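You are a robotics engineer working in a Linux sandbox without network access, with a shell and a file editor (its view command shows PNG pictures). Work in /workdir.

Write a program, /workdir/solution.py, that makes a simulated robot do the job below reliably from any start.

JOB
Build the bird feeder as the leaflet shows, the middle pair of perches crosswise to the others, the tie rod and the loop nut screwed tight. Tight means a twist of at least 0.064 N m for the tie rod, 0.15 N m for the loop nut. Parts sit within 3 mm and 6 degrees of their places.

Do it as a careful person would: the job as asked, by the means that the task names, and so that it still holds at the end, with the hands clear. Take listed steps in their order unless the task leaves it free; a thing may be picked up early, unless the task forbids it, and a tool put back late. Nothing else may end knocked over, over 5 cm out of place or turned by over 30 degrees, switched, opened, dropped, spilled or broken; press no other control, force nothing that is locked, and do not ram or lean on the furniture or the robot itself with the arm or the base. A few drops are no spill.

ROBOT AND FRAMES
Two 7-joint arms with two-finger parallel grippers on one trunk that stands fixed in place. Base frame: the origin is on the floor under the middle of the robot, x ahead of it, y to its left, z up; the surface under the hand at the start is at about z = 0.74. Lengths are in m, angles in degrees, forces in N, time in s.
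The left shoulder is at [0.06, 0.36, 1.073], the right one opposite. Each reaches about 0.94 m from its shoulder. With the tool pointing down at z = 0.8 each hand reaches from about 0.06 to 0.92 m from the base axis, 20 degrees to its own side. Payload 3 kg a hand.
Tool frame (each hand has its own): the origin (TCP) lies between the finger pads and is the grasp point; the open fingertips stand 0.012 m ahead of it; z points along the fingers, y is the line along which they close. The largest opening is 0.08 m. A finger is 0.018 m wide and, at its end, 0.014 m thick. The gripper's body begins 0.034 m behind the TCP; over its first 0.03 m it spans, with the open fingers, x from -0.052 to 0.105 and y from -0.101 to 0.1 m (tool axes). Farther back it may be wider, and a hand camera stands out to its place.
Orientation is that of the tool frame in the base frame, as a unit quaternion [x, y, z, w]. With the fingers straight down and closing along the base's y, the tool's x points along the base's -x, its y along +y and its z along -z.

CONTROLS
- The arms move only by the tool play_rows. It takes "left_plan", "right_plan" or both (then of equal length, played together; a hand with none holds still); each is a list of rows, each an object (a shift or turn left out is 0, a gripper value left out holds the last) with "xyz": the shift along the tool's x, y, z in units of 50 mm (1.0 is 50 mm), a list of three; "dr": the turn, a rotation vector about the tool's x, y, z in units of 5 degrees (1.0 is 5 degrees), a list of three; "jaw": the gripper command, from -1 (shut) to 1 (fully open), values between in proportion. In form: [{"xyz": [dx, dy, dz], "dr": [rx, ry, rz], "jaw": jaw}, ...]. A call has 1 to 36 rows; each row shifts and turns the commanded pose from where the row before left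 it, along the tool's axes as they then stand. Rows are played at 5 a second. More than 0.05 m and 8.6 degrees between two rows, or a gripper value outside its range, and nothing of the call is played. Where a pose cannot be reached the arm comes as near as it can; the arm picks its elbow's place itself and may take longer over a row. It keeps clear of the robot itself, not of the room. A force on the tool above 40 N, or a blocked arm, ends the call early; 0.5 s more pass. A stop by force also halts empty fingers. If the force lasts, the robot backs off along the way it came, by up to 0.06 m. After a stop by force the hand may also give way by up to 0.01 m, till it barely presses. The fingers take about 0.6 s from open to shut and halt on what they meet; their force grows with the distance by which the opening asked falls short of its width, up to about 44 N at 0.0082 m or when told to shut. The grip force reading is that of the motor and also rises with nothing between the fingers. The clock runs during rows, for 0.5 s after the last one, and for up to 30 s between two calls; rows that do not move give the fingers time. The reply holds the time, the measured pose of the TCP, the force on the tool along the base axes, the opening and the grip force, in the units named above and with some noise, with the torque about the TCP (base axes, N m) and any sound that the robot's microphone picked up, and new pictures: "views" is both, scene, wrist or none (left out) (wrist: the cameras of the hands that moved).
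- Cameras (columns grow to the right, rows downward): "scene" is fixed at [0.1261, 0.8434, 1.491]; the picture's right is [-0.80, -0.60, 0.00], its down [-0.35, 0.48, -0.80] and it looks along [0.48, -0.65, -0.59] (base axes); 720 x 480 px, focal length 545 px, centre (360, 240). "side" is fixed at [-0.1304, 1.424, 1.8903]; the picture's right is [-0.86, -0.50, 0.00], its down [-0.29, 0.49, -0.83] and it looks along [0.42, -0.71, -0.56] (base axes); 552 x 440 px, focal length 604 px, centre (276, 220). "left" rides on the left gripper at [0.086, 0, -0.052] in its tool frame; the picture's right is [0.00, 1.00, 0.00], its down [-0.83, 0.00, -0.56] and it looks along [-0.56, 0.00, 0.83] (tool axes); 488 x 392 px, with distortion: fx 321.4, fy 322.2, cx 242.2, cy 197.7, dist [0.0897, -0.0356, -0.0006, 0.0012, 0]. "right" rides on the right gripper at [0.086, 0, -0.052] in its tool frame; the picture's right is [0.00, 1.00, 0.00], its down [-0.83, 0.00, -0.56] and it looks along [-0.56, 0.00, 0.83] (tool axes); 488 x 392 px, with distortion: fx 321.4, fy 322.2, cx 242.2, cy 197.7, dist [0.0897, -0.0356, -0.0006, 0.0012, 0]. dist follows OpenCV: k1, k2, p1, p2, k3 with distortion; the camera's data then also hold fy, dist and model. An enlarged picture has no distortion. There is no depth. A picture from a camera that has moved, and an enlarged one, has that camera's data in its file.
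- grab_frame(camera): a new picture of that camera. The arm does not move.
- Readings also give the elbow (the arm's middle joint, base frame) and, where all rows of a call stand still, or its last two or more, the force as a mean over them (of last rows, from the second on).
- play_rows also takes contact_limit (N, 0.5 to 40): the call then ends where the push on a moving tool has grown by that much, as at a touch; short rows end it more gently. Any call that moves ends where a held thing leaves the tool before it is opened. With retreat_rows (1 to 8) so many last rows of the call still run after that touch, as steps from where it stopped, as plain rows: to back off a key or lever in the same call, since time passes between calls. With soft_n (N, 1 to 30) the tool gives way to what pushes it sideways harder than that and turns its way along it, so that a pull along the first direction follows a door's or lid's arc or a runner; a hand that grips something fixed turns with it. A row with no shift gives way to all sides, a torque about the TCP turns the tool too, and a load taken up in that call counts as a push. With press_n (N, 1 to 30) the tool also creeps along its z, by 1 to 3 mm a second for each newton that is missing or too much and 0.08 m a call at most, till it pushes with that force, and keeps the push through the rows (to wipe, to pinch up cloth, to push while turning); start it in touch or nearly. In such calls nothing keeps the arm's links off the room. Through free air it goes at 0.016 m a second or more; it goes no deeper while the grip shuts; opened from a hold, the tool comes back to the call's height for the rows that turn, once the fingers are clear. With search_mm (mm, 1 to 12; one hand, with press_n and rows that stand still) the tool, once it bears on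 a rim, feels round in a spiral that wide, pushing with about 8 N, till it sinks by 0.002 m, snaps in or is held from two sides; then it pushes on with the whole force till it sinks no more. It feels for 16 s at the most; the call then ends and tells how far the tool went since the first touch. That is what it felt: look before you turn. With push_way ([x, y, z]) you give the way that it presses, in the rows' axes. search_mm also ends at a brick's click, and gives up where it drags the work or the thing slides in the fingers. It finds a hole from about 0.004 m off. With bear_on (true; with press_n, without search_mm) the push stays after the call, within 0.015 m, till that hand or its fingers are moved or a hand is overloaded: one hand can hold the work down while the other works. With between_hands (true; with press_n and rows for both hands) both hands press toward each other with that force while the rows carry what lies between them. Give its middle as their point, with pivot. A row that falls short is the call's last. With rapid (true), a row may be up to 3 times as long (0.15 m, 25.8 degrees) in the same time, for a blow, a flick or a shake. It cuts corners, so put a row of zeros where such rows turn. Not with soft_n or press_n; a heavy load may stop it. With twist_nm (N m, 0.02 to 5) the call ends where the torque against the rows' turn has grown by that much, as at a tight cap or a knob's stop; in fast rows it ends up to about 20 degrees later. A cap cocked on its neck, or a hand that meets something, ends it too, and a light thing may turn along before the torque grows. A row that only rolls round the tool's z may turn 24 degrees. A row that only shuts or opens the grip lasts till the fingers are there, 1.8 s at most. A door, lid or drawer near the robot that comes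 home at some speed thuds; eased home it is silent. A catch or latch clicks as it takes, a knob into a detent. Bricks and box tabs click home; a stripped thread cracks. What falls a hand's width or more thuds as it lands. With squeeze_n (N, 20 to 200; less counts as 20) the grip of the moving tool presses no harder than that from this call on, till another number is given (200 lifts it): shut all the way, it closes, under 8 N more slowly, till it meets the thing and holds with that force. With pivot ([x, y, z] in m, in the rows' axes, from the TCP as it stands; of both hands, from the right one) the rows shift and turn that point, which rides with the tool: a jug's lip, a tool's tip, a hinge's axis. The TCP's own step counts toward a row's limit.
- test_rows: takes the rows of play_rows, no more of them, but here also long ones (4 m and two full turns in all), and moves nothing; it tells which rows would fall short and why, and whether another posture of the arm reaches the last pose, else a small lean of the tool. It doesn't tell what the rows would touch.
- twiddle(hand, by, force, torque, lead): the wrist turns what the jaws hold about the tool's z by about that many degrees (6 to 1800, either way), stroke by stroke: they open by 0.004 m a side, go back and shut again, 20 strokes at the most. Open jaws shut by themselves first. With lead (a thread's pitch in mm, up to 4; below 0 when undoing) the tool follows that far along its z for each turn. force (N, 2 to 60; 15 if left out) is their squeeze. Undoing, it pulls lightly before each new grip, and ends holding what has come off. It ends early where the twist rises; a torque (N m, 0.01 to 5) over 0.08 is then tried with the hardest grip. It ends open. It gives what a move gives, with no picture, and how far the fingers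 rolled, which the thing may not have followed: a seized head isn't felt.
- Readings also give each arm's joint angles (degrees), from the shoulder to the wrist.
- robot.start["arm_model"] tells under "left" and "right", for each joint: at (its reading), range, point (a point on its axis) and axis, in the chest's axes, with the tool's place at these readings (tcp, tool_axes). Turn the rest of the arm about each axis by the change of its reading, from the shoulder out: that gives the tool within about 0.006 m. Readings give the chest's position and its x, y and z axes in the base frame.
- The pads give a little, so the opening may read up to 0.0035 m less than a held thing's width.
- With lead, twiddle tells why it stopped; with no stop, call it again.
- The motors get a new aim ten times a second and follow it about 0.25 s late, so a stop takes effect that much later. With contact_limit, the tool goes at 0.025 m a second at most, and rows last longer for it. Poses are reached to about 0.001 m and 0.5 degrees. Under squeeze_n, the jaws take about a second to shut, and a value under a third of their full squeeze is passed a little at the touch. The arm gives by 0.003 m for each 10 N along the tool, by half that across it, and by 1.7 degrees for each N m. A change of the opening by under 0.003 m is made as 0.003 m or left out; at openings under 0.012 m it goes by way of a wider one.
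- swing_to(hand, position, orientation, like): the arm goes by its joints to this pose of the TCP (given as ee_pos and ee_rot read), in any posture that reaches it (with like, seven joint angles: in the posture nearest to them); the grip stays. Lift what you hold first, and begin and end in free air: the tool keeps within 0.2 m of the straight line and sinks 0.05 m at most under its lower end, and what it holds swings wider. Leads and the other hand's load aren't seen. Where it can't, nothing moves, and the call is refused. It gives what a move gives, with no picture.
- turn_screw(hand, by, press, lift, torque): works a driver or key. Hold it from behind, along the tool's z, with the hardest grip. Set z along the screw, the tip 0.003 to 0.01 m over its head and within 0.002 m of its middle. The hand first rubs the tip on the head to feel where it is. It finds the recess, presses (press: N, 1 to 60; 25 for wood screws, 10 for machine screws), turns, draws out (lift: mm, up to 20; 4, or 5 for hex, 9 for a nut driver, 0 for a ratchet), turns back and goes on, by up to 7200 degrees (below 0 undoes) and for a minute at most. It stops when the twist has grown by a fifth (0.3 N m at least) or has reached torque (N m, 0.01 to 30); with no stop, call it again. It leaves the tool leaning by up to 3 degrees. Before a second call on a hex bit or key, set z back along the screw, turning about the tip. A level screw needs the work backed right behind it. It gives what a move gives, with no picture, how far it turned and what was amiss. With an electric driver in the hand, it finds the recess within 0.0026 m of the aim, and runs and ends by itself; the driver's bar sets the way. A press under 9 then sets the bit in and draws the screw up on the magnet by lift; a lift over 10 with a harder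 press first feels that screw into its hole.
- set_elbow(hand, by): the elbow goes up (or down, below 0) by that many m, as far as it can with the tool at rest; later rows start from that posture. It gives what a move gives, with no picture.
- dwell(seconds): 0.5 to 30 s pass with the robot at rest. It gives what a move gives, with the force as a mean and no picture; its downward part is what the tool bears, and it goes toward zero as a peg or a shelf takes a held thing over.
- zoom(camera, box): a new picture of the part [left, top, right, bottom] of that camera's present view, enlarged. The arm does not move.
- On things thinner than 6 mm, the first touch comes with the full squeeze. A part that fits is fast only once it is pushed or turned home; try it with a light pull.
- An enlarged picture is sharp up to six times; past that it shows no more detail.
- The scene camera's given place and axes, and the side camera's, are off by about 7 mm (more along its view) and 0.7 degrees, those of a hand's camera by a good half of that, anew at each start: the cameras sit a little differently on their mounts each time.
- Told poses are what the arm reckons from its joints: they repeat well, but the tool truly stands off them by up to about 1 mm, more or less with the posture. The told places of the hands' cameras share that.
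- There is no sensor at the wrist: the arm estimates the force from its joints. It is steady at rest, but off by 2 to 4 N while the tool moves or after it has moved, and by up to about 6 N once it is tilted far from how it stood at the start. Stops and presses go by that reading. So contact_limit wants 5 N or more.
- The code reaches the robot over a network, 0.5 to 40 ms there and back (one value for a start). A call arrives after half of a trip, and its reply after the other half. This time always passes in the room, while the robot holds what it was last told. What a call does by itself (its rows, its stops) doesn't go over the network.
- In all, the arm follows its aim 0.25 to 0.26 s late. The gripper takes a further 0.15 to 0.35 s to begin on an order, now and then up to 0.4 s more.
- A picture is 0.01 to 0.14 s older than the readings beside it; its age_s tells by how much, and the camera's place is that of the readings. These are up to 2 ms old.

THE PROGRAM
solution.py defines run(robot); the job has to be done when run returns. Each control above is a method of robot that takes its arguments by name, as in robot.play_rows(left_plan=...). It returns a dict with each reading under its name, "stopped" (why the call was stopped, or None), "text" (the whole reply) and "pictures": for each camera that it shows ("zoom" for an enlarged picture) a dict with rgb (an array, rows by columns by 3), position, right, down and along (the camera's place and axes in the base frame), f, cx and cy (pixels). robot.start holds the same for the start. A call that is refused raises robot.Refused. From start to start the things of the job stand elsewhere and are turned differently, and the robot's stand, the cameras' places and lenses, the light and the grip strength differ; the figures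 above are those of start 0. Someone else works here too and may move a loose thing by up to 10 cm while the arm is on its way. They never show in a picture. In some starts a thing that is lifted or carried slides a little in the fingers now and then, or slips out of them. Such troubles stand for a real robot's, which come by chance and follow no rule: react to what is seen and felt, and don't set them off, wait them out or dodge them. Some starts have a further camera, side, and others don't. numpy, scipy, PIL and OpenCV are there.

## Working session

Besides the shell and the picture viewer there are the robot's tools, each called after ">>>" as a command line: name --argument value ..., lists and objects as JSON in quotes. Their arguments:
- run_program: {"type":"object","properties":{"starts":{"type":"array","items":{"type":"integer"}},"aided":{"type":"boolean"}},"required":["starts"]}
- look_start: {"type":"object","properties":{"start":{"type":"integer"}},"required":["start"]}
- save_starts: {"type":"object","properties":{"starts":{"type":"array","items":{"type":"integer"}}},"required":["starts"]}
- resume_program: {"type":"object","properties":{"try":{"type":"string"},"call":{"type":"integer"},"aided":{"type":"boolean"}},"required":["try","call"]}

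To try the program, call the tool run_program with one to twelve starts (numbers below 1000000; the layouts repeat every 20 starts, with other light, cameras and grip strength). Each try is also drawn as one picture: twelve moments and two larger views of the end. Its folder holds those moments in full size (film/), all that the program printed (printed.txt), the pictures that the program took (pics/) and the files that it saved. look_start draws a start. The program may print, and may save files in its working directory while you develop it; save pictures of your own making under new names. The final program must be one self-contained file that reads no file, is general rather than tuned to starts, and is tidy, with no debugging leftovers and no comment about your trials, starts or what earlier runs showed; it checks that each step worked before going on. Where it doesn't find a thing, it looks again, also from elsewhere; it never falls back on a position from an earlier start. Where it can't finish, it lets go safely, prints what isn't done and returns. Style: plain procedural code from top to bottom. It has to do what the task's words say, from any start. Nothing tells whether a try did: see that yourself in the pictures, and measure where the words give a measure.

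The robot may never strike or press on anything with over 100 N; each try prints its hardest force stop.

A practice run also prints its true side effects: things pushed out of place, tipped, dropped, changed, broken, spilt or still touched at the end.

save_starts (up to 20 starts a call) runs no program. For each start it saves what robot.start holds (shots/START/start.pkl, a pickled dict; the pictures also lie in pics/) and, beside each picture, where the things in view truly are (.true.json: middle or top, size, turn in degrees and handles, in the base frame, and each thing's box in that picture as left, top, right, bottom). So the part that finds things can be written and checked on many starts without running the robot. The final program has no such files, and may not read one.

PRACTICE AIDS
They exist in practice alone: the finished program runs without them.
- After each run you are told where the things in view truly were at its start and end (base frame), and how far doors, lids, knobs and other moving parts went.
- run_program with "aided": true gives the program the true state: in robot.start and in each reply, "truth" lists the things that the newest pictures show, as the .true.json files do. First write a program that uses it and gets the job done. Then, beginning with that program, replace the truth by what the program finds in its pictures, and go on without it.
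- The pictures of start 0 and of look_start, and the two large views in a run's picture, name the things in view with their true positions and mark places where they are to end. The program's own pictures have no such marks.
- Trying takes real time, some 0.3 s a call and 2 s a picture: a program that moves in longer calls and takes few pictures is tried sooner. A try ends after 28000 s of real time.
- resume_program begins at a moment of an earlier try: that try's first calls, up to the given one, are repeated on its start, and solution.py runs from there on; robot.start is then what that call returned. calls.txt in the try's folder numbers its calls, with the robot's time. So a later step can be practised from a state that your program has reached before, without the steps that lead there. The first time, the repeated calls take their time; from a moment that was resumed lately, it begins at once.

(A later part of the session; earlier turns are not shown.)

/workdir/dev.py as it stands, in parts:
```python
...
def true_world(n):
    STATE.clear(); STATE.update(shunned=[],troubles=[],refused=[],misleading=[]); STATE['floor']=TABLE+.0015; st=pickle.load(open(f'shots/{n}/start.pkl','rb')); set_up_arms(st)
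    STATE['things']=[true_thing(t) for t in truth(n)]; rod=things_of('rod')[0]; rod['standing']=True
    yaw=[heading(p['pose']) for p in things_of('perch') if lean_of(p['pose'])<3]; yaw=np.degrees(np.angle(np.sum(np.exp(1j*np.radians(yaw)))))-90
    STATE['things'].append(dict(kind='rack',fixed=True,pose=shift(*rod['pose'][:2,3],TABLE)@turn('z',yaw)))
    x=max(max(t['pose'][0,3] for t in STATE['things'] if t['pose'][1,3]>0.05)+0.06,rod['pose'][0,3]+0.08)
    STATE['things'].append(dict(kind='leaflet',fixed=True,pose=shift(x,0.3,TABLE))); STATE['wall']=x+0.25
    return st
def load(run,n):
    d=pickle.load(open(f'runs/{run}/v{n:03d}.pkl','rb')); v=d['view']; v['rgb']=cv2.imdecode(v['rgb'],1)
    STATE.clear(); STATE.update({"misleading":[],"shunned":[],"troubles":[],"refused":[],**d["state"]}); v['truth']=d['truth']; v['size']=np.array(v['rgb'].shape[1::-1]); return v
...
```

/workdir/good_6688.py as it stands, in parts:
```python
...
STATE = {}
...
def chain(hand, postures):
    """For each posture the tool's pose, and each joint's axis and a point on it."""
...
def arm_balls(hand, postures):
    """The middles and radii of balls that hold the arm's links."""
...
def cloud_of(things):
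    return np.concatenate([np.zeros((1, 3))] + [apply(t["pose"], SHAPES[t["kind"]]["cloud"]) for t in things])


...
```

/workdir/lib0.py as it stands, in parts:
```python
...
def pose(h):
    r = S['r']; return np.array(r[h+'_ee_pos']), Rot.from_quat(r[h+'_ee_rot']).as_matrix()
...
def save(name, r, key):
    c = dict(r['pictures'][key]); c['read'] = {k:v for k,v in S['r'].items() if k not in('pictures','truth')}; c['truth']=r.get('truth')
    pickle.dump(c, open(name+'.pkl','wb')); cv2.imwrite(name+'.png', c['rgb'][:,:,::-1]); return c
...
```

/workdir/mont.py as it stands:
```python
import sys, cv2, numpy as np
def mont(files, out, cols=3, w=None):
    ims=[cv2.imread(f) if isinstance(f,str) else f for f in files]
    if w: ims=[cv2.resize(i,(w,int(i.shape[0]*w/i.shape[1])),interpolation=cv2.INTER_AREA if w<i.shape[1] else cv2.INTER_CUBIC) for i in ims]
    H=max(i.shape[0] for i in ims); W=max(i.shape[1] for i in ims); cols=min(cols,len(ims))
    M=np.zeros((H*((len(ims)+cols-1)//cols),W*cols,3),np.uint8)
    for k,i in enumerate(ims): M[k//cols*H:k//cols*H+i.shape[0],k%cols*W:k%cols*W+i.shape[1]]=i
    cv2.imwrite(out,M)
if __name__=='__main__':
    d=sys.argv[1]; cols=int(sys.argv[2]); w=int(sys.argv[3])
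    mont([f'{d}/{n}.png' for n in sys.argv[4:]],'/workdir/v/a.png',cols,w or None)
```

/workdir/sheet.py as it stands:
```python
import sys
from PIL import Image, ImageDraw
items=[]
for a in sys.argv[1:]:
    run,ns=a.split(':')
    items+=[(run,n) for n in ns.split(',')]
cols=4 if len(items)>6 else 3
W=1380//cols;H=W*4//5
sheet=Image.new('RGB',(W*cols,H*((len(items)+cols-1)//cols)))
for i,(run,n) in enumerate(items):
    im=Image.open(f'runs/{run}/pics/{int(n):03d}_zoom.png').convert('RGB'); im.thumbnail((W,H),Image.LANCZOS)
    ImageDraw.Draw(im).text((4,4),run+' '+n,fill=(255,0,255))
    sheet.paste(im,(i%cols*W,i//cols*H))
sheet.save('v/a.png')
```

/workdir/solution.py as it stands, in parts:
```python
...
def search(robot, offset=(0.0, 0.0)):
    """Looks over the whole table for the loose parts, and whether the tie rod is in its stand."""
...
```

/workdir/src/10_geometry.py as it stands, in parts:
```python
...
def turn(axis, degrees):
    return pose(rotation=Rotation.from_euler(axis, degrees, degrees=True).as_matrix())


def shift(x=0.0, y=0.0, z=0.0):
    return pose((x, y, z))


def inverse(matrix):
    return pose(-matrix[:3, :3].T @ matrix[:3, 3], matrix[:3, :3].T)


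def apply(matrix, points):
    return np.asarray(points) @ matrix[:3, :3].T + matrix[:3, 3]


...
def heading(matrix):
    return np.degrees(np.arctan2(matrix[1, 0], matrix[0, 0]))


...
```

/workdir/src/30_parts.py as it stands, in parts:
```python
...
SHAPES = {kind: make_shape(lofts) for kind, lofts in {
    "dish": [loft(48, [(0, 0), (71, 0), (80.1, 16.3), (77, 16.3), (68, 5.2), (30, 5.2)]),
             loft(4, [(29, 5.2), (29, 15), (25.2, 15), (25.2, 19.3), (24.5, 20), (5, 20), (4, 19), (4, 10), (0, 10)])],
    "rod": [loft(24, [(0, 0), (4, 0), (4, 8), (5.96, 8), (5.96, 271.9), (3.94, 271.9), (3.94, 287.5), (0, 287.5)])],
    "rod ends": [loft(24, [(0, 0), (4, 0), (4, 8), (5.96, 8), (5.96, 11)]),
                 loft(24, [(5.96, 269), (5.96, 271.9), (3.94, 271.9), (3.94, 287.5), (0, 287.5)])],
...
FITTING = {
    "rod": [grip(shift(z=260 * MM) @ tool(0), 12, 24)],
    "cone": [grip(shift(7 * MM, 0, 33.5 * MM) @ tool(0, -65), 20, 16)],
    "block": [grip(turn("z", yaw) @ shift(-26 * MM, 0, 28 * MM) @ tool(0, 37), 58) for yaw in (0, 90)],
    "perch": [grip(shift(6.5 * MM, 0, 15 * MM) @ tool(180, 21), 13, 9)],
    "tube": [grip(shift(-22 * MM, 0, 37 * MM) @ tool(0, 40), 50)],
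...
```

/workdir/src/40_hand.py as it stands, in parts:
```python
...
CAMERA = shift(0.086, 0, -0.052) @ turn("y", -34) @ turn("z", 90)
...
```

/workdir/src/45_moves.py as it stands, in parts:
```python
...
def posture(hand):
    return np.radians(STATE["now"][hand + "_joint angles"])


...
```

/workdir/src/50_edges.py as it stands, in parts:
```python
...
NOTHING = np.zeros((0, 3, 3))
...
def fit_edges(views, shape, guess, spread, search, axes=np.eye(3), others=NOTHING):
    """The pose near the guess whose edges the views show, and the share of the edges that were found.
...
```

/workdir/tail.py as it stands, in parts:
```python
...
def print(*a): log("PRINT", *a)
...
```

View /workdir/v/a.png

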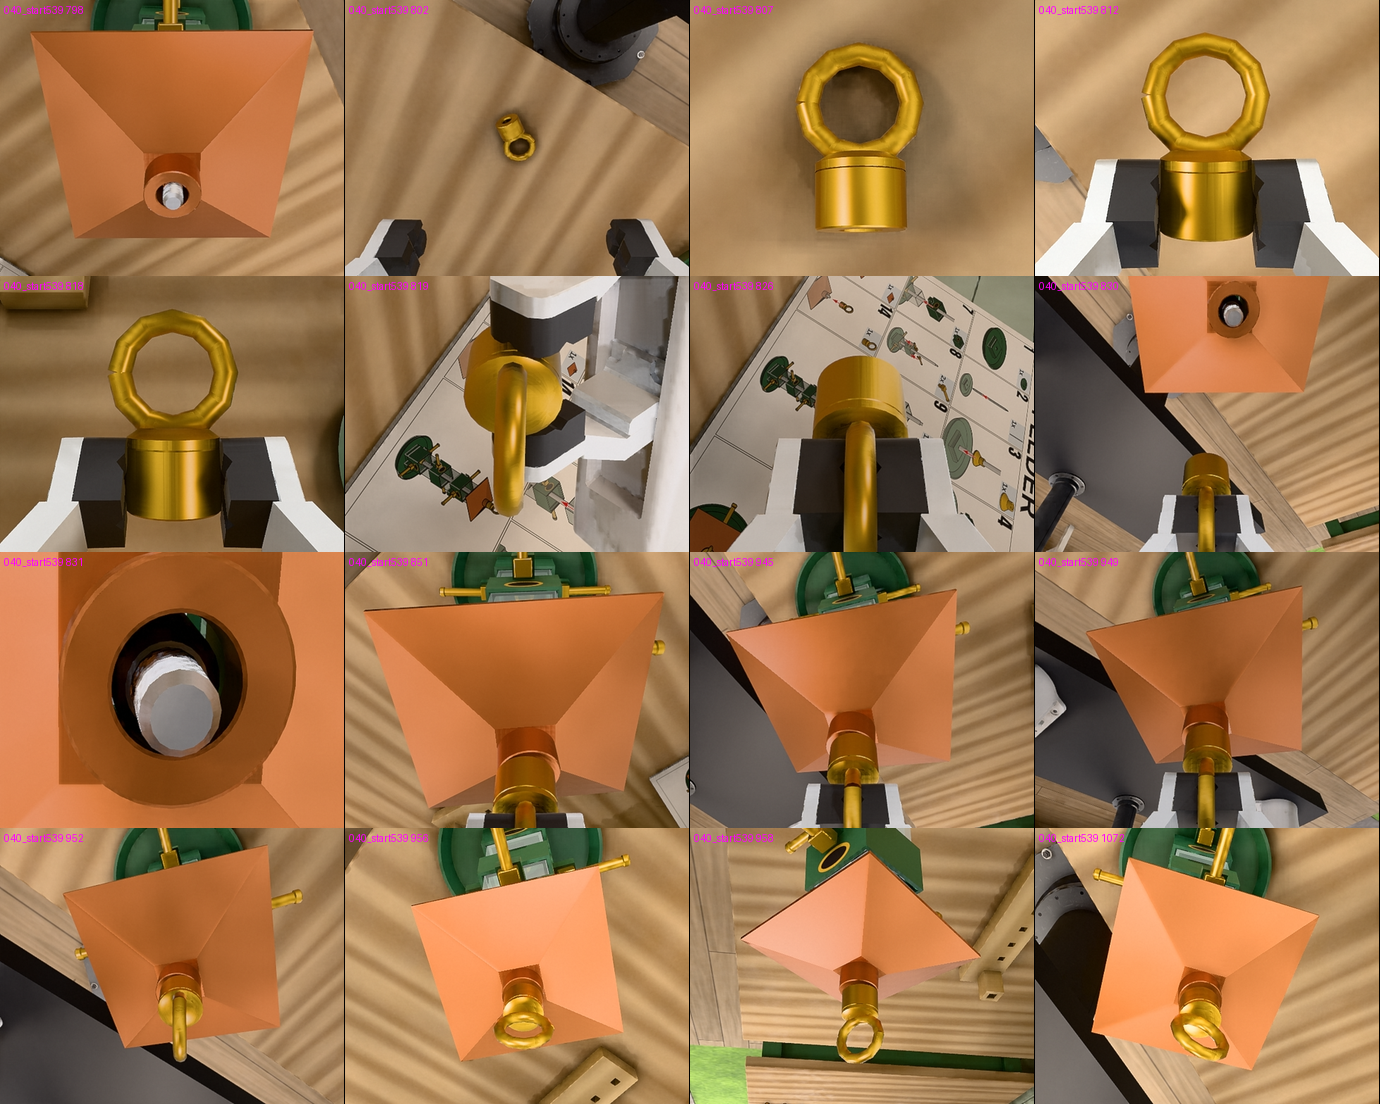

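```bash
cd /workdir && cat >> dev.py <<'EOF'
def pic(run,n):
    c=json.load(open(f'runs/{run}/pics/{n:03d}_zoom.json')); A=np.array([c['right'],c['down'],c['along']]).T; U,_,V=np.linalg.svd(A)
    rgb=cv2.imread(f'runs/{run}/pics/{n:03d}_zoom.png')[:,:,::-1].copy()
    return dict(rgb=rgb,f=c['f'],centre=np.array([c['cx'],c['cy']])-0.5,pose=pose(c['position'],U@V),size=np.array(rgb.shape[1::-1]),screens=NOTHING)
EOF
cat > t60.py <<'EOF'
from dev import *
run='040_start539'
for n in (798,830,851,945,949,952,956,958,1072):
    v=pic(run,n); T=v['pose']@inverse(CAMERA)
    fits=[]
    for yaw in range(0,90,10):
        g=shift(.4,.179,.989)@turn('z',yaw)
        fits.append(fit_edges([v],SHAPES['roof'],g,(.006,.006,.006,4,4,6),.012))
    p,s=max(fits,key=lambda f:f[1])
    p,s=fit_edges([v],SHAPES['roof'],p,(.006,.006,.006,4,4,6),.005)
    print(n,'share %.2f'%s,'collar',apply(p,(0,0,.04)),'axis deg',np.degrees(p[:2,2]).round(1),'yaw %.0f'%(heading(p)%90),'tool',T[:3,3],np.degrees(-T[:2,2]).round(1),'%.0f'%heading(T))
EOF
python3 t60.py; grep -n "zoom" runs/040_start539/calls.txt | awk -F: '$1>770' | head -14 | tr '\n' ';'; sed -n 776,900p runs/040_start539/calls.txt | awk '{printf "%s:%.1f ", $1, $2-p; p=$2}'
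```

```text
798 share 0.90 collar [0.4015 0.1798 1.0341] axis deg [2.3 3.6] yaw 57 tool [0.4018 0.1784 1.1164] [-0.2  0. ] -124
830 share 0.94 collar [0.4026 0.1803 1.0345] axis deg [2.3 3.2] yaw 56 tool [0.3554 0.1319 1.0958] [-0.3 -0.5] 56
851 share 0.63 collar [0.4002 0.1811 1.0411] axis deg [1.7 3.5] yaw 56 tool [0.3982 0.1814 1.0736] [-0.1 -0.2] 143
945 share 0.79 collar [0.4005 0.1814 1.0334] axis deg [-4.3  0.8] yaw 74 tool [0.401  0.181  1.0659] [-0.1  0.6] 63
949 share 0.75 collar [0.4013 0.1814 1.0335] axis deg [-3.7  2.5] yaw 52 tool [0.4017 0.1807 1.0658] [-0.3  0.4] 39
952 share 0.87 collar [0.4016 0.1818 1.0337] axis deg [-3.4  2.5] yaw 52 tool [0.4001 0.1811 1.1405] [0.1 0.1] 39
956 share 0.85 collar [0.4043 0.1842 1.0281] axis deg [-3.5  2.3] yaw 52 tool [0.3511 0.2423 1.2522] [-0.1 -0.1] 129
958 share 0.85 collar [0.4048 0.1808 1.0281] axis deg [-3.6  2.5] yaw 52 tool [0.3751 0.3458 1.1844] [-4.8 28.5] 100
1072 share 0.89 collar [0.4053 0.1803 1.0287] axis deg [2.8 3.5] yaw 48 tool [0.4165 0.2134 1.1861] [0.2 0.3] 65
774:774 1247.2 s zoom;775:775 1247.2 s zoom;795:795 1271.8 s zoom;887:887 1390.9 s zoom;891:891 1408.1 s zoom;894:894 1414.2 s zoom;898:898 1421.0 s zoom;900:900 1424.0 s zoom;902:902 1425.9 s zoom;904:904 1436.2 s zoom;907:907 1456.3 s zoom;912:912 1462.9 s zoom;916:916 1476.7 s zoom;920:920 1483.3 s zoom;776:1249.7 777:1.5 778:0.9 779:0.9 780:0.9 781:0.9 782:0.7 783:0.9 784:0.7 785:0.9 786:1.3 787:1.2 788:0.7 789:7.1 790:0.7 791:0.7 792:0.7 793:0.7 794:0.7 795:0.0 796:1.4 797:1.6 798:0.7 799:2.1 800:1.9 801:0.7 802:1.2 803:1.3 804:0.7 805:1.9 806:0.7 807:3.3 808:1.1 809:2.1 810:1.9 811:0.7 812:1.2 813:1.5 814:1.9 815:0.7 816:5.6 817:1.3 818:0.7 819:2.2 820:2.5 821:0.7 822:2.1 823:1.8 824:0.7 825:0.7 826:0.7 827:1.9 828:0.8 829:2.1 830:1.1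 831:0.7 832:0.7 833:1.9 834:0.7 835:1.3 836:1.1 837:0.8 838:2.1 839:1.9 840:0.7 841:0.8 842:1.1 843:0.7 844:1.9 845:0.7 846:0.8 847:1.3 848:1.8 849:0.7 850:2.0 851:1.1 852:0.7 853:1.9 854:0.7 855:1.1 856:1.1 857:0.7 858:2.2 859:0.7 860:0.8 861:1.1 862:0.7 863:1.7 864:0.8 865:0.9 866:1.2 867:0.7 868:1.7 869:0.7 870:0.8 871:1.3 872:0.7 873:1.9 874:0.8 875:3.7 876:1.1 877:0.7 878:0.7 879:0.7 880:2.1 881:1.7 882:0.7 883:1.0 884:1.1 885:0.7 886:1.7 887:0.0 888:14.1 889:2.4 890:0.7 891:0.0 892:3.6 893:2.5 894:0.0 895:3.0 896:2.3 897:1.5 898:0.0 899:3.0 900:0.0 
```

```bash
cd /workdir && python3 sheet.py 040_start539:735,740,741,744,746,757,775,776; cat > t61.py <<'EOF'
from dev import *
run='040_start539'
for n,kind,z in ((744,'block',.911),(746,'block',.911),(746,'tube',.96),(757,'block',.911),(757,'tube',.944),(775,'tube',.944)):
    v=pic(run,n); T=v['pose']@inverse(CAMERA)
    fits=[]
    for yaw in range(0,180 if kind=='block' else 90,10):
        g=shift(.4,.179,z+.003)@turn('z',yaw)
        fits.append(fit_edges([v],SHAPES[kind],g,(.006,.006,.006,4,4,6),.008))
    p,s=max(fits,key=lambda f:f[1])
    p,s=fit_edges([v],SHAPES[kind],p,(.006,.006,.006,4,4,6),.004)
    print(n,kind,'share %.2f'%s,'foot',p[:3,3],'axis deg',np.degrees(p[:2,2]).round(1),'yaw %.0f'%(heading(p)%90),'tool',T[:3,3],'%.0f'%heading(T))
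EOF
python3 t61.py; sed -n 685,748p runs/040_start539/calls.txt | awk '{printf "%s:%.1f%s ", $1, $2-p, substr($4,1,1); p=$2}'; sed -n '/^def feel_to/,/^def settle/p;/^def push/,/^def /p;/^def measure_hold/,/^def grasp/p' solution.py
```

```text
744 block share 0.71 foot [0.404  0.1758 0.909 ] axis deg [ 0.1 -0.2] yaw 56 tool [0.4164 0.2    0.9991] 56
746 block share 0.72 foot [0.4037 0.1758 0.9089] axis deg [ 0.1 -0.2] yaw 56 tool [0.4119 0.1949 0.9984] 55
746 tube share 0.55 foot [0.406  0.1817 0.9626] axis deg [-0.7  3. ] yaw 60 tool [0.4119 0.1949 0.9984] 55
757 block share 0.63 foot [0.4035 0.1755 0.9089] axis deg [0.1 0. ] yaw 57 tool [0.4232 0.2107 1.0611] 56
757 tube share 0.51 foot [0.4044 0.1799 0.9478] axis deg [1.8 3. ] yaw 57 tool [0.4232 0.2107 1.0611] 56
775 tube share 0.84 foot [0.3981 0.1745 0.9495] axis deg [1.9 3. ] yaw 57 tool [0.4458 0.2242 1.1029] -124
685:1122.0p 686:0.0z 687:0.0z 688:1.0p 689:4.3p 690:0.0z 691:2.3p 692:0.0z 693:0.9p 694:0.9p 695:0.9p 696:0.9p 697:0.9p 698:1.1p 699:1.1p 700:1.9p 701:1.7p 702:2.1p 703:0.0z 704:3.9s 705:1.3s 706:1.3p 707:0.0z 708:2.4p 709:2.4s 710:0.0z 711:1.7p 712:2.8p 713:0.7p 714:1.3p 715:2.5p 716:0.0z 717:2.1s 718:1.7s 719:1.7p 720:0.0z 721:0.1z 722:2.7p 723:1.1p 724:1.1p 725:0.9p 726:0.9p 727:1.1p 728:1.1p 729:1.0p 730:0.9p 731:0.9p 732:1.1p 733:0.7p 734:1.3p 735:0.9p 736:0.7p 737:0.9p 738:1.1p 739:0.9p 740:2.0p 741:1.7p 742:1.9p 743:0.0z 744:2.1s 745:1.6s 746:1.7p 747:0.0z 748:4.0p def push(hand):
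    """The force with which the tool bears down."""
    return STATE["now"][hand + "_ft_force"][2]


def held_by(hand):
def feel_to(robot, hand, target, pace=0.004, limit=9.0):
    """Glides slowly, and stops at a touch; the force is only an estimate, so the touch has to repeat."""
    last = None
    for _ in range(5):
        if glide(robot, hand, target, pace, contact_limit=limit):
            return True
        if last is not None and difference(last, tool_pose(hand))[0] < 0.0012:
            break
        last = tool_pose(hand)
    return False


def settle(robot, hand, target, within=0.00025):
def measure_hold(views, thing):
    """Finds how a part sits in the fingers, which it may have slid or swung in."""
    frame, first = tool_pose(thing["hand"]), thing["first hold"]
    swing = np.degrees(0.003 / SHAPES[thing["kind"]]["radius"])
    close, wide = (1.5, 0.5, 1.5, 0.5, min(swing, 3), 0.7), (5, 1, 5, 2, min(4 * swing, 10), 3)
    tries = [(0, close, 4, 0.0, 0.6), (0, wide, 14, 0.05, 0.5)]
    tries += [(angle, wide, 10, 0.12, 0.6) for angle in (12, -12, 24, -24, 40, -40)]
    fits = []
    for angle, spread, search, doubt, enough in tries:
        thing["pose"] = frame @ shift(z=0.005) @ turn("y", angle) @ shift(z=-0.005) @ first
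        motion, share = measure(views, [thing], frame, spread, search)
        fits.append((share - doubt, inverse(frame) @ motion @ thing["pose"], doubt))
        if max(fit[0] for fit in fits) > enough and (doubt or difference(motion @ frame, frame)[0] < 0.003):
            break
    share, hold, doubt = max(fits, key=lambda fit: fit[0])
    if share >= SEEN:
        thing.update({"hold": hold, "first hold": hold if doubt else first})
    thing["pose"] = frame @ thing["hold"]
    if share < SEEN:
        raise Hitch(f"the {thing['kind']} doesn't sit in the fingers as it should")


def look_at_hold(robot, thing):
    """Measures how a part sits in the fingers; tells whether the hand's camera could make that out."""
    try:
        measure_hold([photograph(robot, thing["hand"], corners_of([thing]))], thing)
    except Hitch as hitch:
        print("Going by the last look:", hitch)
        return False
    return True


def grasp(robot, hand, thing, grip):
```

View /workdir/v/a.png

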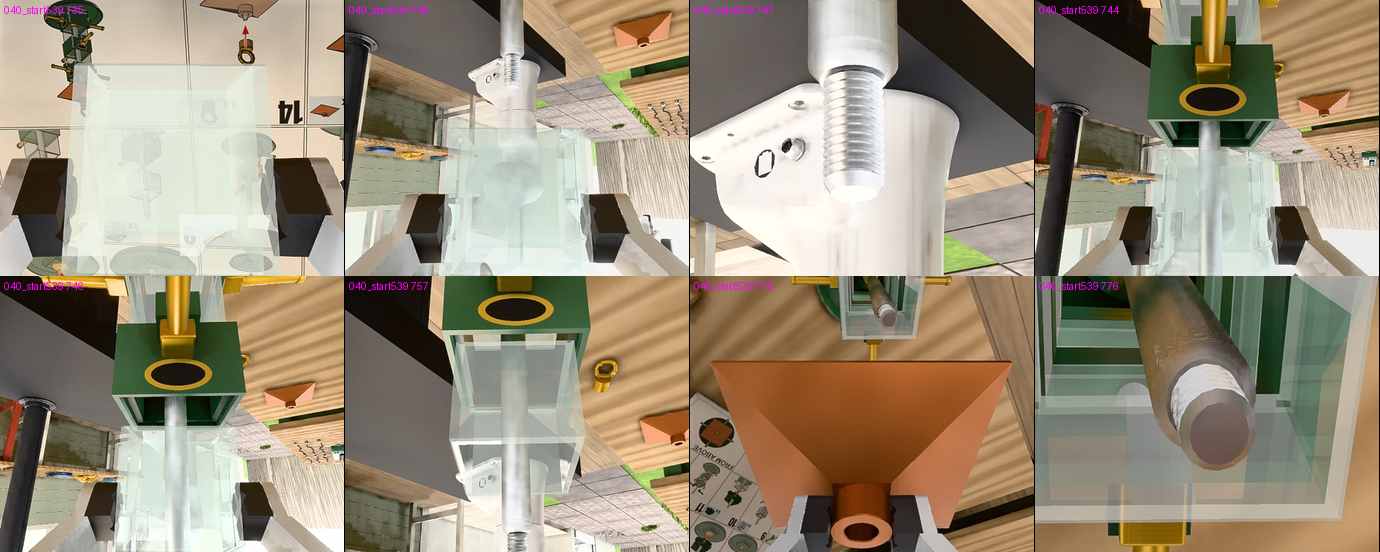

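```bash
cd /workdir && cat > t62.py <<'EOF'
from dev import *
def fit(v,kind,xy,z,span):
    fits=[]
    for yaw in range(0,span,10):
        g=shift(*xy,z)@turn('z',yaw)
        fits.append(fit_edges([v],SHAPES[kind],g,(.006,.006,.006,4,4,6),.008))
    p,s=max(fits,key=lambda f:f[1])
    return fit_edges([v],SHAPES[kind],p,(.006,.006,.006,4,4,6),.004)
for run,xy,lo,hi in (('038_start206',(.616,.253),790,940),('040_start301',(.61,-.051),820,975)):
    for f in sorted(glob.glob(f'runs/{run}/pics/*_zoom.json'),key=lambda p:int(p.split('/')[-1].split('_')[0])):
        n=int(f.split('/')[-1].split('_')[0])
        if not lo<n<hi: continue
        v=pic(run,n); T=v['pose']@inverse(CAMERA); d=np.linalg.norm(T[:2,3]-xy)
        if 0.03<d<0.1 and 1.09<T[2,3]<1.115 and v['f']<900:
            p,s=fit(v,'tube',xy,.944,90)
            r,rs=fit_edges([v],SHAPES['rod'],shift(*p[:2,3],p[2,3]-.192),(.003,.003,.001,.01,.01,.01),.006)
            q,qs=max((fit_edges([v],SHAPES['roof'],T@inverse(g['pose']),(.003,.003,.006,2,2,2),.008) for g in FITTING['roof']),key=lambda f:f[1])
            print(run,n,'tube %.2f'%s,'axis',np.degrees(p[:2,2]).round(1),'yaw %.1f'%(heading(p)%90),'top-rod mm',((apply(p,(0,0,.05))-r[:3,3])[:2]*1000).round(1),'%.2f'%rs,'| roof %.2f'%qs,np.degrees(q[:2,2]).round(1),'yaw %.1f'%(heading(q)%90))
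EOF
python3 t62.py; grep -h -i "seated" runs/036_start6*/log.txt | head -5; grep -n "is_seated" -A12 tail.py | head -40
```

```text
038_start206 793 tube 0.91 axis [-0.1 -0.4] yaw 17.2 top-rod mm [-2.4  1.1] 0.74 | roof 0.84 [ 0.  -0.1] yaw 16.6
038_start206 819 tube 0.82 axis [ 0.4 -0.2] yaw 17.4 top-rod mm [-2.   2.2] 0.80 | roof 0.88 [ 0.2 -0.3] yaw 17.0
038_start206 853 tube 0.89 axis [ 0.4 -2.7] yaw 16.9 top-rod mm [-2.3  1.4] 0.69 | roof 0.85 [-0.3  0.1] yaw 16.3
038_start206 879 tube 0.84 axis [ 0.2 -0.3] yaw 17.8 top-rod mm [-1.8  2. ] 0.66 | roof 0.89 [ 0.3 -0. ] yaw 16.4
038_start206 913 tube 0.90 axis [-0.2 -0.5] yaw 17.9 top-rod mm [-2.2  2. ] 0.74 | roof 0.85 [-0.3 -0.2] yaw 16.6
040_start301 862 tube 0.88 axis [ 0.  -0.3] yaw 17.6 top-rod mm [ 0.5 -1.5] 0.59 | roof 0.74 [ 0.  -0.4] yaw 18.0
040_start301 887 tube 0.79 axis [-0.9 -0.3] yaw 17.8 top-rod mm [ 1.5 -2.2] 0.60 | roof 0.81 [-0.4 -0.1] yaw 18.3
040_start301 920 tube 0.70 axis [-4.6 -1.3] yaw 17.3 top-rod mm [-3.2 -3.6] 0.53 | roof 0.78 [ 0.5 -0.1] yaw 17.9
040_start301 947 tube 0.70 axis [-0.1 -0.5] yaw 18.2 top-rod mm [ 1.7 -2.1] 0.64 | roof 0.80 [0.5 0.1] yaw 22.4
[261s c127 v26]   seated True err [-0.2  0.2 -0.7] lean 0.1/0 yaw 56.0/86.0
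[350s c185 v35]   seated True err [ 0.  -0.8  1.6] lean 0.2/0 yaw 56.0/40.0
[404s c220 v43]   seated True err [ 0.2 -0.6  0.5] lean 0.2/0 yaw 146.5/-34.0
[460s c257 v52]   seated True err [-0.9 -0.1  0.3] lean 5.4/5 yaw 146.5/146.0
[540s c312 v65]   seated True err [ 0.4 -0.6  0.3] lean 5.1/5 yaw -64.3/-64.0
56:_wrap("is_seated", lambda r, v, t, st: log("  seated", r, err(t)))
57-_wrap("look_closely", lambda r, robot, t: log("  looked", t["kind"], [(x["kind"], round(x["score"], 2), err(x)) for x in STATE["things"] if x.get("views")]))
58-_wrap("turn_feeder", lambda r, robot, *d: log("  turned", d, err(last_built("dish"))))
59-_wrap("put_down", lambda r, robot, h, *p: log("  put down", h))
60-_carry = carry_out
61-def carry_out(robot, step):
62-    n = len(built_things()) - 1
63-    checkpoint(f"s{n}"); log("STEP", n, step["kind"]); _carry(robot, step)
64-_recover = recover
65-def recover(robot, step, attempt=2):
66-    _D["rec"] = _D.get("rec", 0) + 1; checkpoint(f"h{_D['rec']}"); return _recover(robot, step, attempt)
67-def steps(robot, first, last, hitch=False):
68-    try:
```

```bash
cd /workdir
python3 - <<'EOF'
import re,glob,collections
L=collections.defaultdict(list)
for f in glob.glob('runs/03[0-7]_start*/log.txt'):
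    kind=None
    for l in open(f):
        m=re.search(r'STEP \d+ (\w+)',l)
        if m: kind=m[1]
        m=re.search(r'seated (\w+) .*lean ([\d.]+)/(\S+)',l)
        if m and kind: L[kind].append((float(m[2]),m[3],m[1][0]))
for k,v in L.items(): v.sort(); print(k,len(v),'median',v[len(v)//2][0],v[-7:], v[:3] if k=='perch' else '')
EOF
awk '{printf "%s%s", ($1%50==0? "\n"$1":" : ""), substr($4,1,1)}' runs/040_start430/calls.txt; echo; sed -n '/^def arm_balls/,/^def cloud_of/p;/^def swing_is_clear/,/^# ---/p' solution.py
```

```text
rod 40 median 0.2 [(0.3, '0', 'T'), (0.3, '0', 'T'), (0.3, '0', 'T'), (0.3, '0', 'T'), (0.3, '0', 'T'), (0.3, '0', 'T'), (0.3, '0', 'T')] 
cone 31 median 0.3 [(0.4, '0', 'T'), (0.4, '0', 'T'), (0.4, '0', 'T'), (0.4, '0', 'T'), (0.5, '0', 'T'), (0.5, '0', 'T'), (0.8, '0', 'T')] 
block 93 median 0.1 [(0.2, '0', 'T'), (0.2, '0', 'T'), (0.2, '0', 'T'), (0.2, '0', 'T'), (0.3, '0', 'T'), (0.3, '0', 'T'), (0.3, '0', 'T')] 
perch 183 median 5.5 [(6.1, '5', 'T'), (6.1, '5', 'T'), (6.2, '5', 'T'), (6.2, '6', 'T'), (6.4, '5', 'T'), (6.4, '5', 'T'), (6.4, '5', 'T')] [(3.2, '5', 'F'), (3.4, '5', 'F'), (3.5, '5', 'F')]
tube 86 median 0.1 [(0.3, '0', 'T'), (0.3, '0', 'T'), (0.3, '0', 'T'), (0.3, '0', 'T'), (0.3, '0', 'T'), (0.4, '0', 'T'), (0.4, '0', 'T')] 
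roof 29 median 0.2 [(0.3, '0', 'T'), (0.3, '0', 'T'), (0.3, '0', 'T'), (0.3, '0', 'T'), (0.3, '0', 'T'), (0.4, '0', 'T'), (0.7, '0', 'T')] 
sszszszszsszszszszszszszsszsszssszszszszszpsszppp
50:ppzsspzzpppppppppppppppzpppppppppppppppppppppppppp
100:ppppppppppppptpppzpppzppzsszpszppppzssspppppssspzp
150:szpppppppzssspzzpppppppppppppppppppppzspzszsspzpsz
200:pppppzspzzppzpzppppppppppzsszsppzpppppppppzpszpppp
250:zsspzzpzzppppppppppzzsspzsppzpppppppppzpsszpppppzs
300:spzzpzzppppppppppzzsspzpszpppppppszszspzpszpppppzs
350:spzzppzpzppppppppppzspzpszppppzsspzzppzppppppppppz
400:sspzpszpsszppppzsszzspppppsszszsspzpszpppppppzsppp
450:ppssspzssszpppppzssspzzpzzppppppppppzzssspzpszpppp
500:zspppppssszssppzpppppppppzpsszppppzsspzzpzzpzzpppp
550:ppppppzzsszpszpppppppzsspzzppzpzppppppppppzspzpszp
600:ppppzsspzzppzppppppppppzsspzpsssszppppzsspppppspzp
650:szppppzsspzzpzzppppppppppzzsszpsszpppppzssspzzpzzp
700:zzppppppppppzzsspzpszppppzsspzzppzpzppppppppppzssp
750:zpssszppppppzsspzzpppppppppppppppppppppzsszpszpppp
800:pzsszzpppppszspzzppppppppppppppppzpppppppppppppppp
850:pppppppppppppppppppzpppzppppppzpppzpppppzpppzppppp
900:zpppzppzs
def arm_balls(hand, postures):
    """The middles and radii of balls that hold the arm's links."""
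    tools, axes, points = chain(hand, postures)
    wrist, across, flange = points[:, 4], axes[:, 5], -tools[:, :3, 2]
    forearm = axes[:, 4] * np.sign(np.sum(axes[:, 4] * (points[:, 3] - wrist), 1, keepdims=True))
    middles = [(points[:, 1] + points[:, 2]) / 2, points[:, 2], points[:, 3], points[:, 6] + 0.06 * flange,
               points[:, 6] + 0.12 * flange, wrist + 0.06 * across, wrist - 0.06 * across,
               wrist + 0.11 * forearm + 0.05 * across, wrist + 0.11 * forearm - 0.05 * across,
               *(wrist + length * forearm for length in (0, 0.2, 0.28, 0.36))]
    return np.stack(middles, 1), np.array([0.08, 0.08, 0.08, 0.05, 0.05] + [0.06] * 5 + [0.07] * 3)


def cloud_of(things):
def swing_is_clear(hand, first, last, boxes, tree):
    """Whether the straight way by the joints keeps clear, or at least as clear as its ends are."""
    if any(name == hand and np.abs(np.r_[first - a, last - b]).max() < 0.5
           for name, *ends in STATE["refused"] for a, b in (ends, ends[::-1])):
        return False
    shares = np.linspace(0, 1, 6 + int(np.abs(last - first).max() / 0.035))
    postures = first + shares[:, None] * (last - first)
    tools = chain(hand, postures)[0]
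    line = tools[0, :3, 3] + shares[:, None] * (tools[-1, :3, 3] - tools[0, :3, 3])
    if (np.linalg.norm(tools[:, :3, 3] - line, axis=1).max() > 0.17
            or tools[:, 2, 3].min() < tools[[0, -1], 2, 3].min() - 0.04):
        return False
    gone = np.cumsum(np.r_[0, np.linalg.norm(np.diff(tools[:, :3, 3], axis=0), axis=1)])

    def is_enough(room, wanted):
        least = np.minimum(room[0] + 0.15 * gone, room[-1] + 0.15 * (gone[-1] - gone)) - 0.001
        return bool(np.all(room >= np.minimum(least, wanted)))

    return is_enough(arm_room(hand, postures, tree), 0.01) and is_enough(hand_room(tools, boxes, tree), 0.02)


def waypoints(hand, first, last, count):
    """Postures to go by: with the tool drawn up, back or in from the ends of a way, or so many picked at random."""
    ends = np.array([first, last, (first + last) / 2])
    tools = chain(hand, ends)[0]
    inward = unit((STATE["arm", hand]["points"][0] - tools[:, :3, 3]) * (1, 1, 0))
    picks = [(k, rise * UP + pull * inward[k] - back * tools[k, :3, 2]) for k in range(3) for rise, pull, back in
             ((0.08, 0, 0), (0.2, 0, 0), (0.33, 0, 0), (0.1, 0.12, 0), (0.28, 0.12, 0), (0, 0, 0.08), (0, 0, 0.18))]
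    if count:
        picks = [(k % 3, RANDOM.uniform((-0.2, -0.2, 0), (0.2, 0.2, 0.4)) * RANDOM.uniform(0.3, 1))
                 for k in range(count)]
    postures, reached = solve(hand, np.array([shift(*offset) @ tools[k] for k, offset in picks]),
                              [ends[k] for k, _ in picks], 5)
    nudged = ends[np.arange(count) % 2] + RANDOM.normal(0, 0.25, (count, 7))
    return np.vstack([postures[reached], np.clip(nudged, *STATE["arm", hand]["limits"].T)])


def find_route(hand, first, last, boxes, tree):
    """The postures of a clear route of few swings from one posture to another, or None."""
    if swing_is_clear(hand, first, last, boxes, tree):
        return [last]
    nodes, verdicts = [first, last], {(0, 1): False}
    for count in (0, 10, 20, 30, 40, 60, 60):
        known = [STATE["home", hand], *STATE["trail", hand]] if count == 10 else []
        postures = np.vstack([waypoints(hand, first, last, count), *known])
        nodes += list(postures[(arm_room(hand, postures, tree) > 0.01)
                               & (hand_room(chain(hand, postures)[0], boxes, tree) > 0.015)])
        lengths = np.abs(np.array(nodes)[:, None] - np.array(nodes)).max(2) ** 1.2 + 0.8
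        for pair in verdicts:
            lengths[pair] = lengths[pair[::-1]] = lengths[pair] * verdicts[pair]
        for _ in range(40 + 3 * len(nodes)):
            before = dijkstra(lengths, indices=1, return_predecessors=True)[1]
            if before[0] < 0:
                break
            route = [0]
            while route[-1] != 1:
                route.append(before[route[-1]])
            for pair in map(tuple, np.sort(np.column_stack([route[:-1], route[1:]]))):
                if pair not in verdicts:
                    verdicts[pair] = swing_is_clear(hand, nodes[pair[0]], nodes[pair[1]], boxes, tree)
                if not verdicts[pair]:
                    lengths[pair] = lengths[pair[::-1]] = 0
                    break
            else:
                return [nodes[k] for k in route[1:]]
    return None


# ---------------------------------------------------------------- moving the robot
```

```bash
cd /workdir && sed -n 408,428p runs/040_start430/calls.txt | tr '\n' ';'; cat > solution.py <<'EOF'
import pickle
def run(robot):
    s = robot.start
    print(s["stopped"], s["left_joint angles"], s["right_joint angles"], s["left_ee_pos"], s["right_ee_pos"])
    robot.grab_frame(camera="scene")
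    try: robot.grab_frame(camera="side")
    except Exception as e: print(e)
EOF
```

```text
408 713.1 s swing_to;409 714.7 s swing_to;410 714.8 s zoom;411 717.3 s play_rows;412 719.8 s play_rows;413 721.5 s play_rows;414 724.0 s play_rows;415 724.0 s zoom;416 727.2 s swing_to;417 729.0 s swing_to;418 729.0 s zoom;419 729.1 s zoom;420 731.9 s swing_to;421 733.8 s play_rows;422 735.8 s play_rows;423 736.7 s play_rows;424 738.2 s play_rows;425 740.0 s play_rows;426 743.0 s swing_to;427 745.3 s swing_to;428 745.4 s zoom;
```

>>> resume_program --try "040_start430" --call 417

```text
start 430: the program ran to its end; ended at 726 s after 2 calls; force stops 0; side effects: bf perch1 is still touched; bf rod is still touched; picture: runs/041_start430/film.png
truly, at the start (base frame, m): feeder dish middle [0.49, 0.061, 0.75], turned -2.0 degrees; seed cone middle [0.495, 0.337, 0.754], turned -92.0 degrees; port block middle [0.63, 0.315, 0.759], turned 71.0 degrees; perch middle [0.624, -0.005, 0.746], turned 156.0 degrees; perch middle [0.707, -0.125, 0.761], turned -177.0 degrees; seed tube middle [0.618, 0.492, 0.765], turned 63.0 degrees; port block middle [0.499, 0.431, 0.759], turned 91.0 degrees; perch middle [0.745, -0.164, 0.757], turned -141.0 degrees; perch middle [0.703, -0.218, 0.761], turned -164.0 degrees; seed tube middle [0.482, 0.25, 0.765], turned 156.0 degrees; port block middle [0.72, 0.15, 0.759], turned -175.0 degrees; perch middle [0.713, -0.252, 0.761], turned -164.0 degrees; perch middle [0.723, -0.287, 0.761], turned -164.0 degrees; seed tube middle [0.743, 0.352, 0.765], turned -158.0 degrees; feeder roof middle [0.542, -0.209, 0.76], turned -165.0 degrees; tie rod middle [0.758, -0.325, 0.888], turned -74.0 degrees
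truly, at the end (base frame, m): feeder dish middle [0.493, 0.059, 0.751], turned 123.0 degrees; port block middle [0.63, 0.315, 0.759], turned 71.0 degrees; perch middle [0.624, -0.005, 0.746], turned 156.0 degrees; perch middle [0.634, 0.033, 0.862], turned -11.0 degrees; seed tube middle [0.714, 0.492, 0.765], turned 58.0 degrees; port block middle [0.494, 0.059, 0.813], turned 32.0 degrees; perch middle [0.459, 0.11, 0.765], turned 123.0 degrees; perch middle [0.526, 0.008, 0.767], turned -57.0 degrees; seed tube middle [0.483, 0.25, 0.765], turned 156.0 degrees; port block middle [0.493, 0.059, 0.775], turned -57.0 degrees; seed tube middle [0.743, 0.352, 0.765], turned -158.0 degrees; leaflet middle [0.911, 0.321, 0.873], turned -87.0 degrees
stopped (right hand): the arm was blocked; the commanded pose is now the measured one [-13.4, -41.4, -19.6, 139.5, -13.0, 80.4, -26.1] [32.3, 40.1, 2.4, 89.0, -1.6, 52.7, -47.4] [0.3295, 0.5803, 1.1699] [0.636, 0.0335, 0.8735]
```

```bash
cd /workdir && cp good_6688.py solution.py; ls runs/041_start430/pics; cat > t63.py <<'EOF'
from dev import *
st=true_world(10)
q=np.radians([32.3, 40.1, 2.4, 89.0, -1.6, 52.7, -47.4])
print(open('src/45_moves.py').read().split('def posture')[1].split('def ')[0])
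STATE['now']={'right_joint angles':np.degrees(q)}
q=posture('right')
tools,axes,points=chain('right',q[None]); print(tools[0,:3,3],tools[0,:3,2]); print(points[0]); print(axes[0,4:6])
m,r=arm_balls('right',q[None]); rod=cloud_of([dict(kind='rod',pose=shift(.493,.059,.752))])
d=cKDTree(rod).query(m[0])[0]-r; print(d)
w=points[0,4]; f=axes[0,4]*np.sign(axes[0,4]@(points[0,3]-w)); a=axes[0,5]; top=np.array([.493,.059,1.0395])-w; print('rod top in forearm frame',top@f,top@a,top@np.cross(f,a))
EOF
python3 t63.py; python3 -c "
from PIL import Image;import glob
fs=sorted(glob.glob('runs/041_start430/pics/*s[ci]*.png'))[-2:];print(fs)
ims=[Image.open(f) for f in fs];s=Image.new('RGB',(sum(i.width for i in ims),max(i.height for i in ims)));x=0
for i in ims: s.paste(i,(x,0));x+=i.width
s.thumbnail((1300,600));s.save('v/a.png')"
```

```text
459_scene.json
459_scene.png
460_side.json
460_side.png
(hand):
    return np.radians(STATE["now"][hand + "_joint angles"])



[0.6368 0.0337 0.8741] [-0.0281 -0.0132 -0.9995]
[[ 0.06   -0.3598  1.073 ]
 [ 0.06   -0.3598  1.073 ]
 [ 0.232  -0.2512  1.3147]
 [ 0.2835 -0.2145  1.2616]
 [ 0.5706 -0.0142  1.0837]
 [ 0.5706 -0.0142  1.0837]
 [ 0.6396  0.035   0.9741]]
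[[ 0.6332  0.4496 -0.6301]
 [-0.5753  0.8179  0.0053]]
[0.4427 0.4068 0.3267 0.0947 0.1076 0.0039 0.1078 0.0793 0.1393 0.0519 0.168  0.2406 0.3162]
rod top in forearm frame -0.01159208179801128 0.10426562968882702 0.048268321017305736
['runs/041_start430/pics/459_scene.png', 'runs/041_start430/pics/460_side.png']
```

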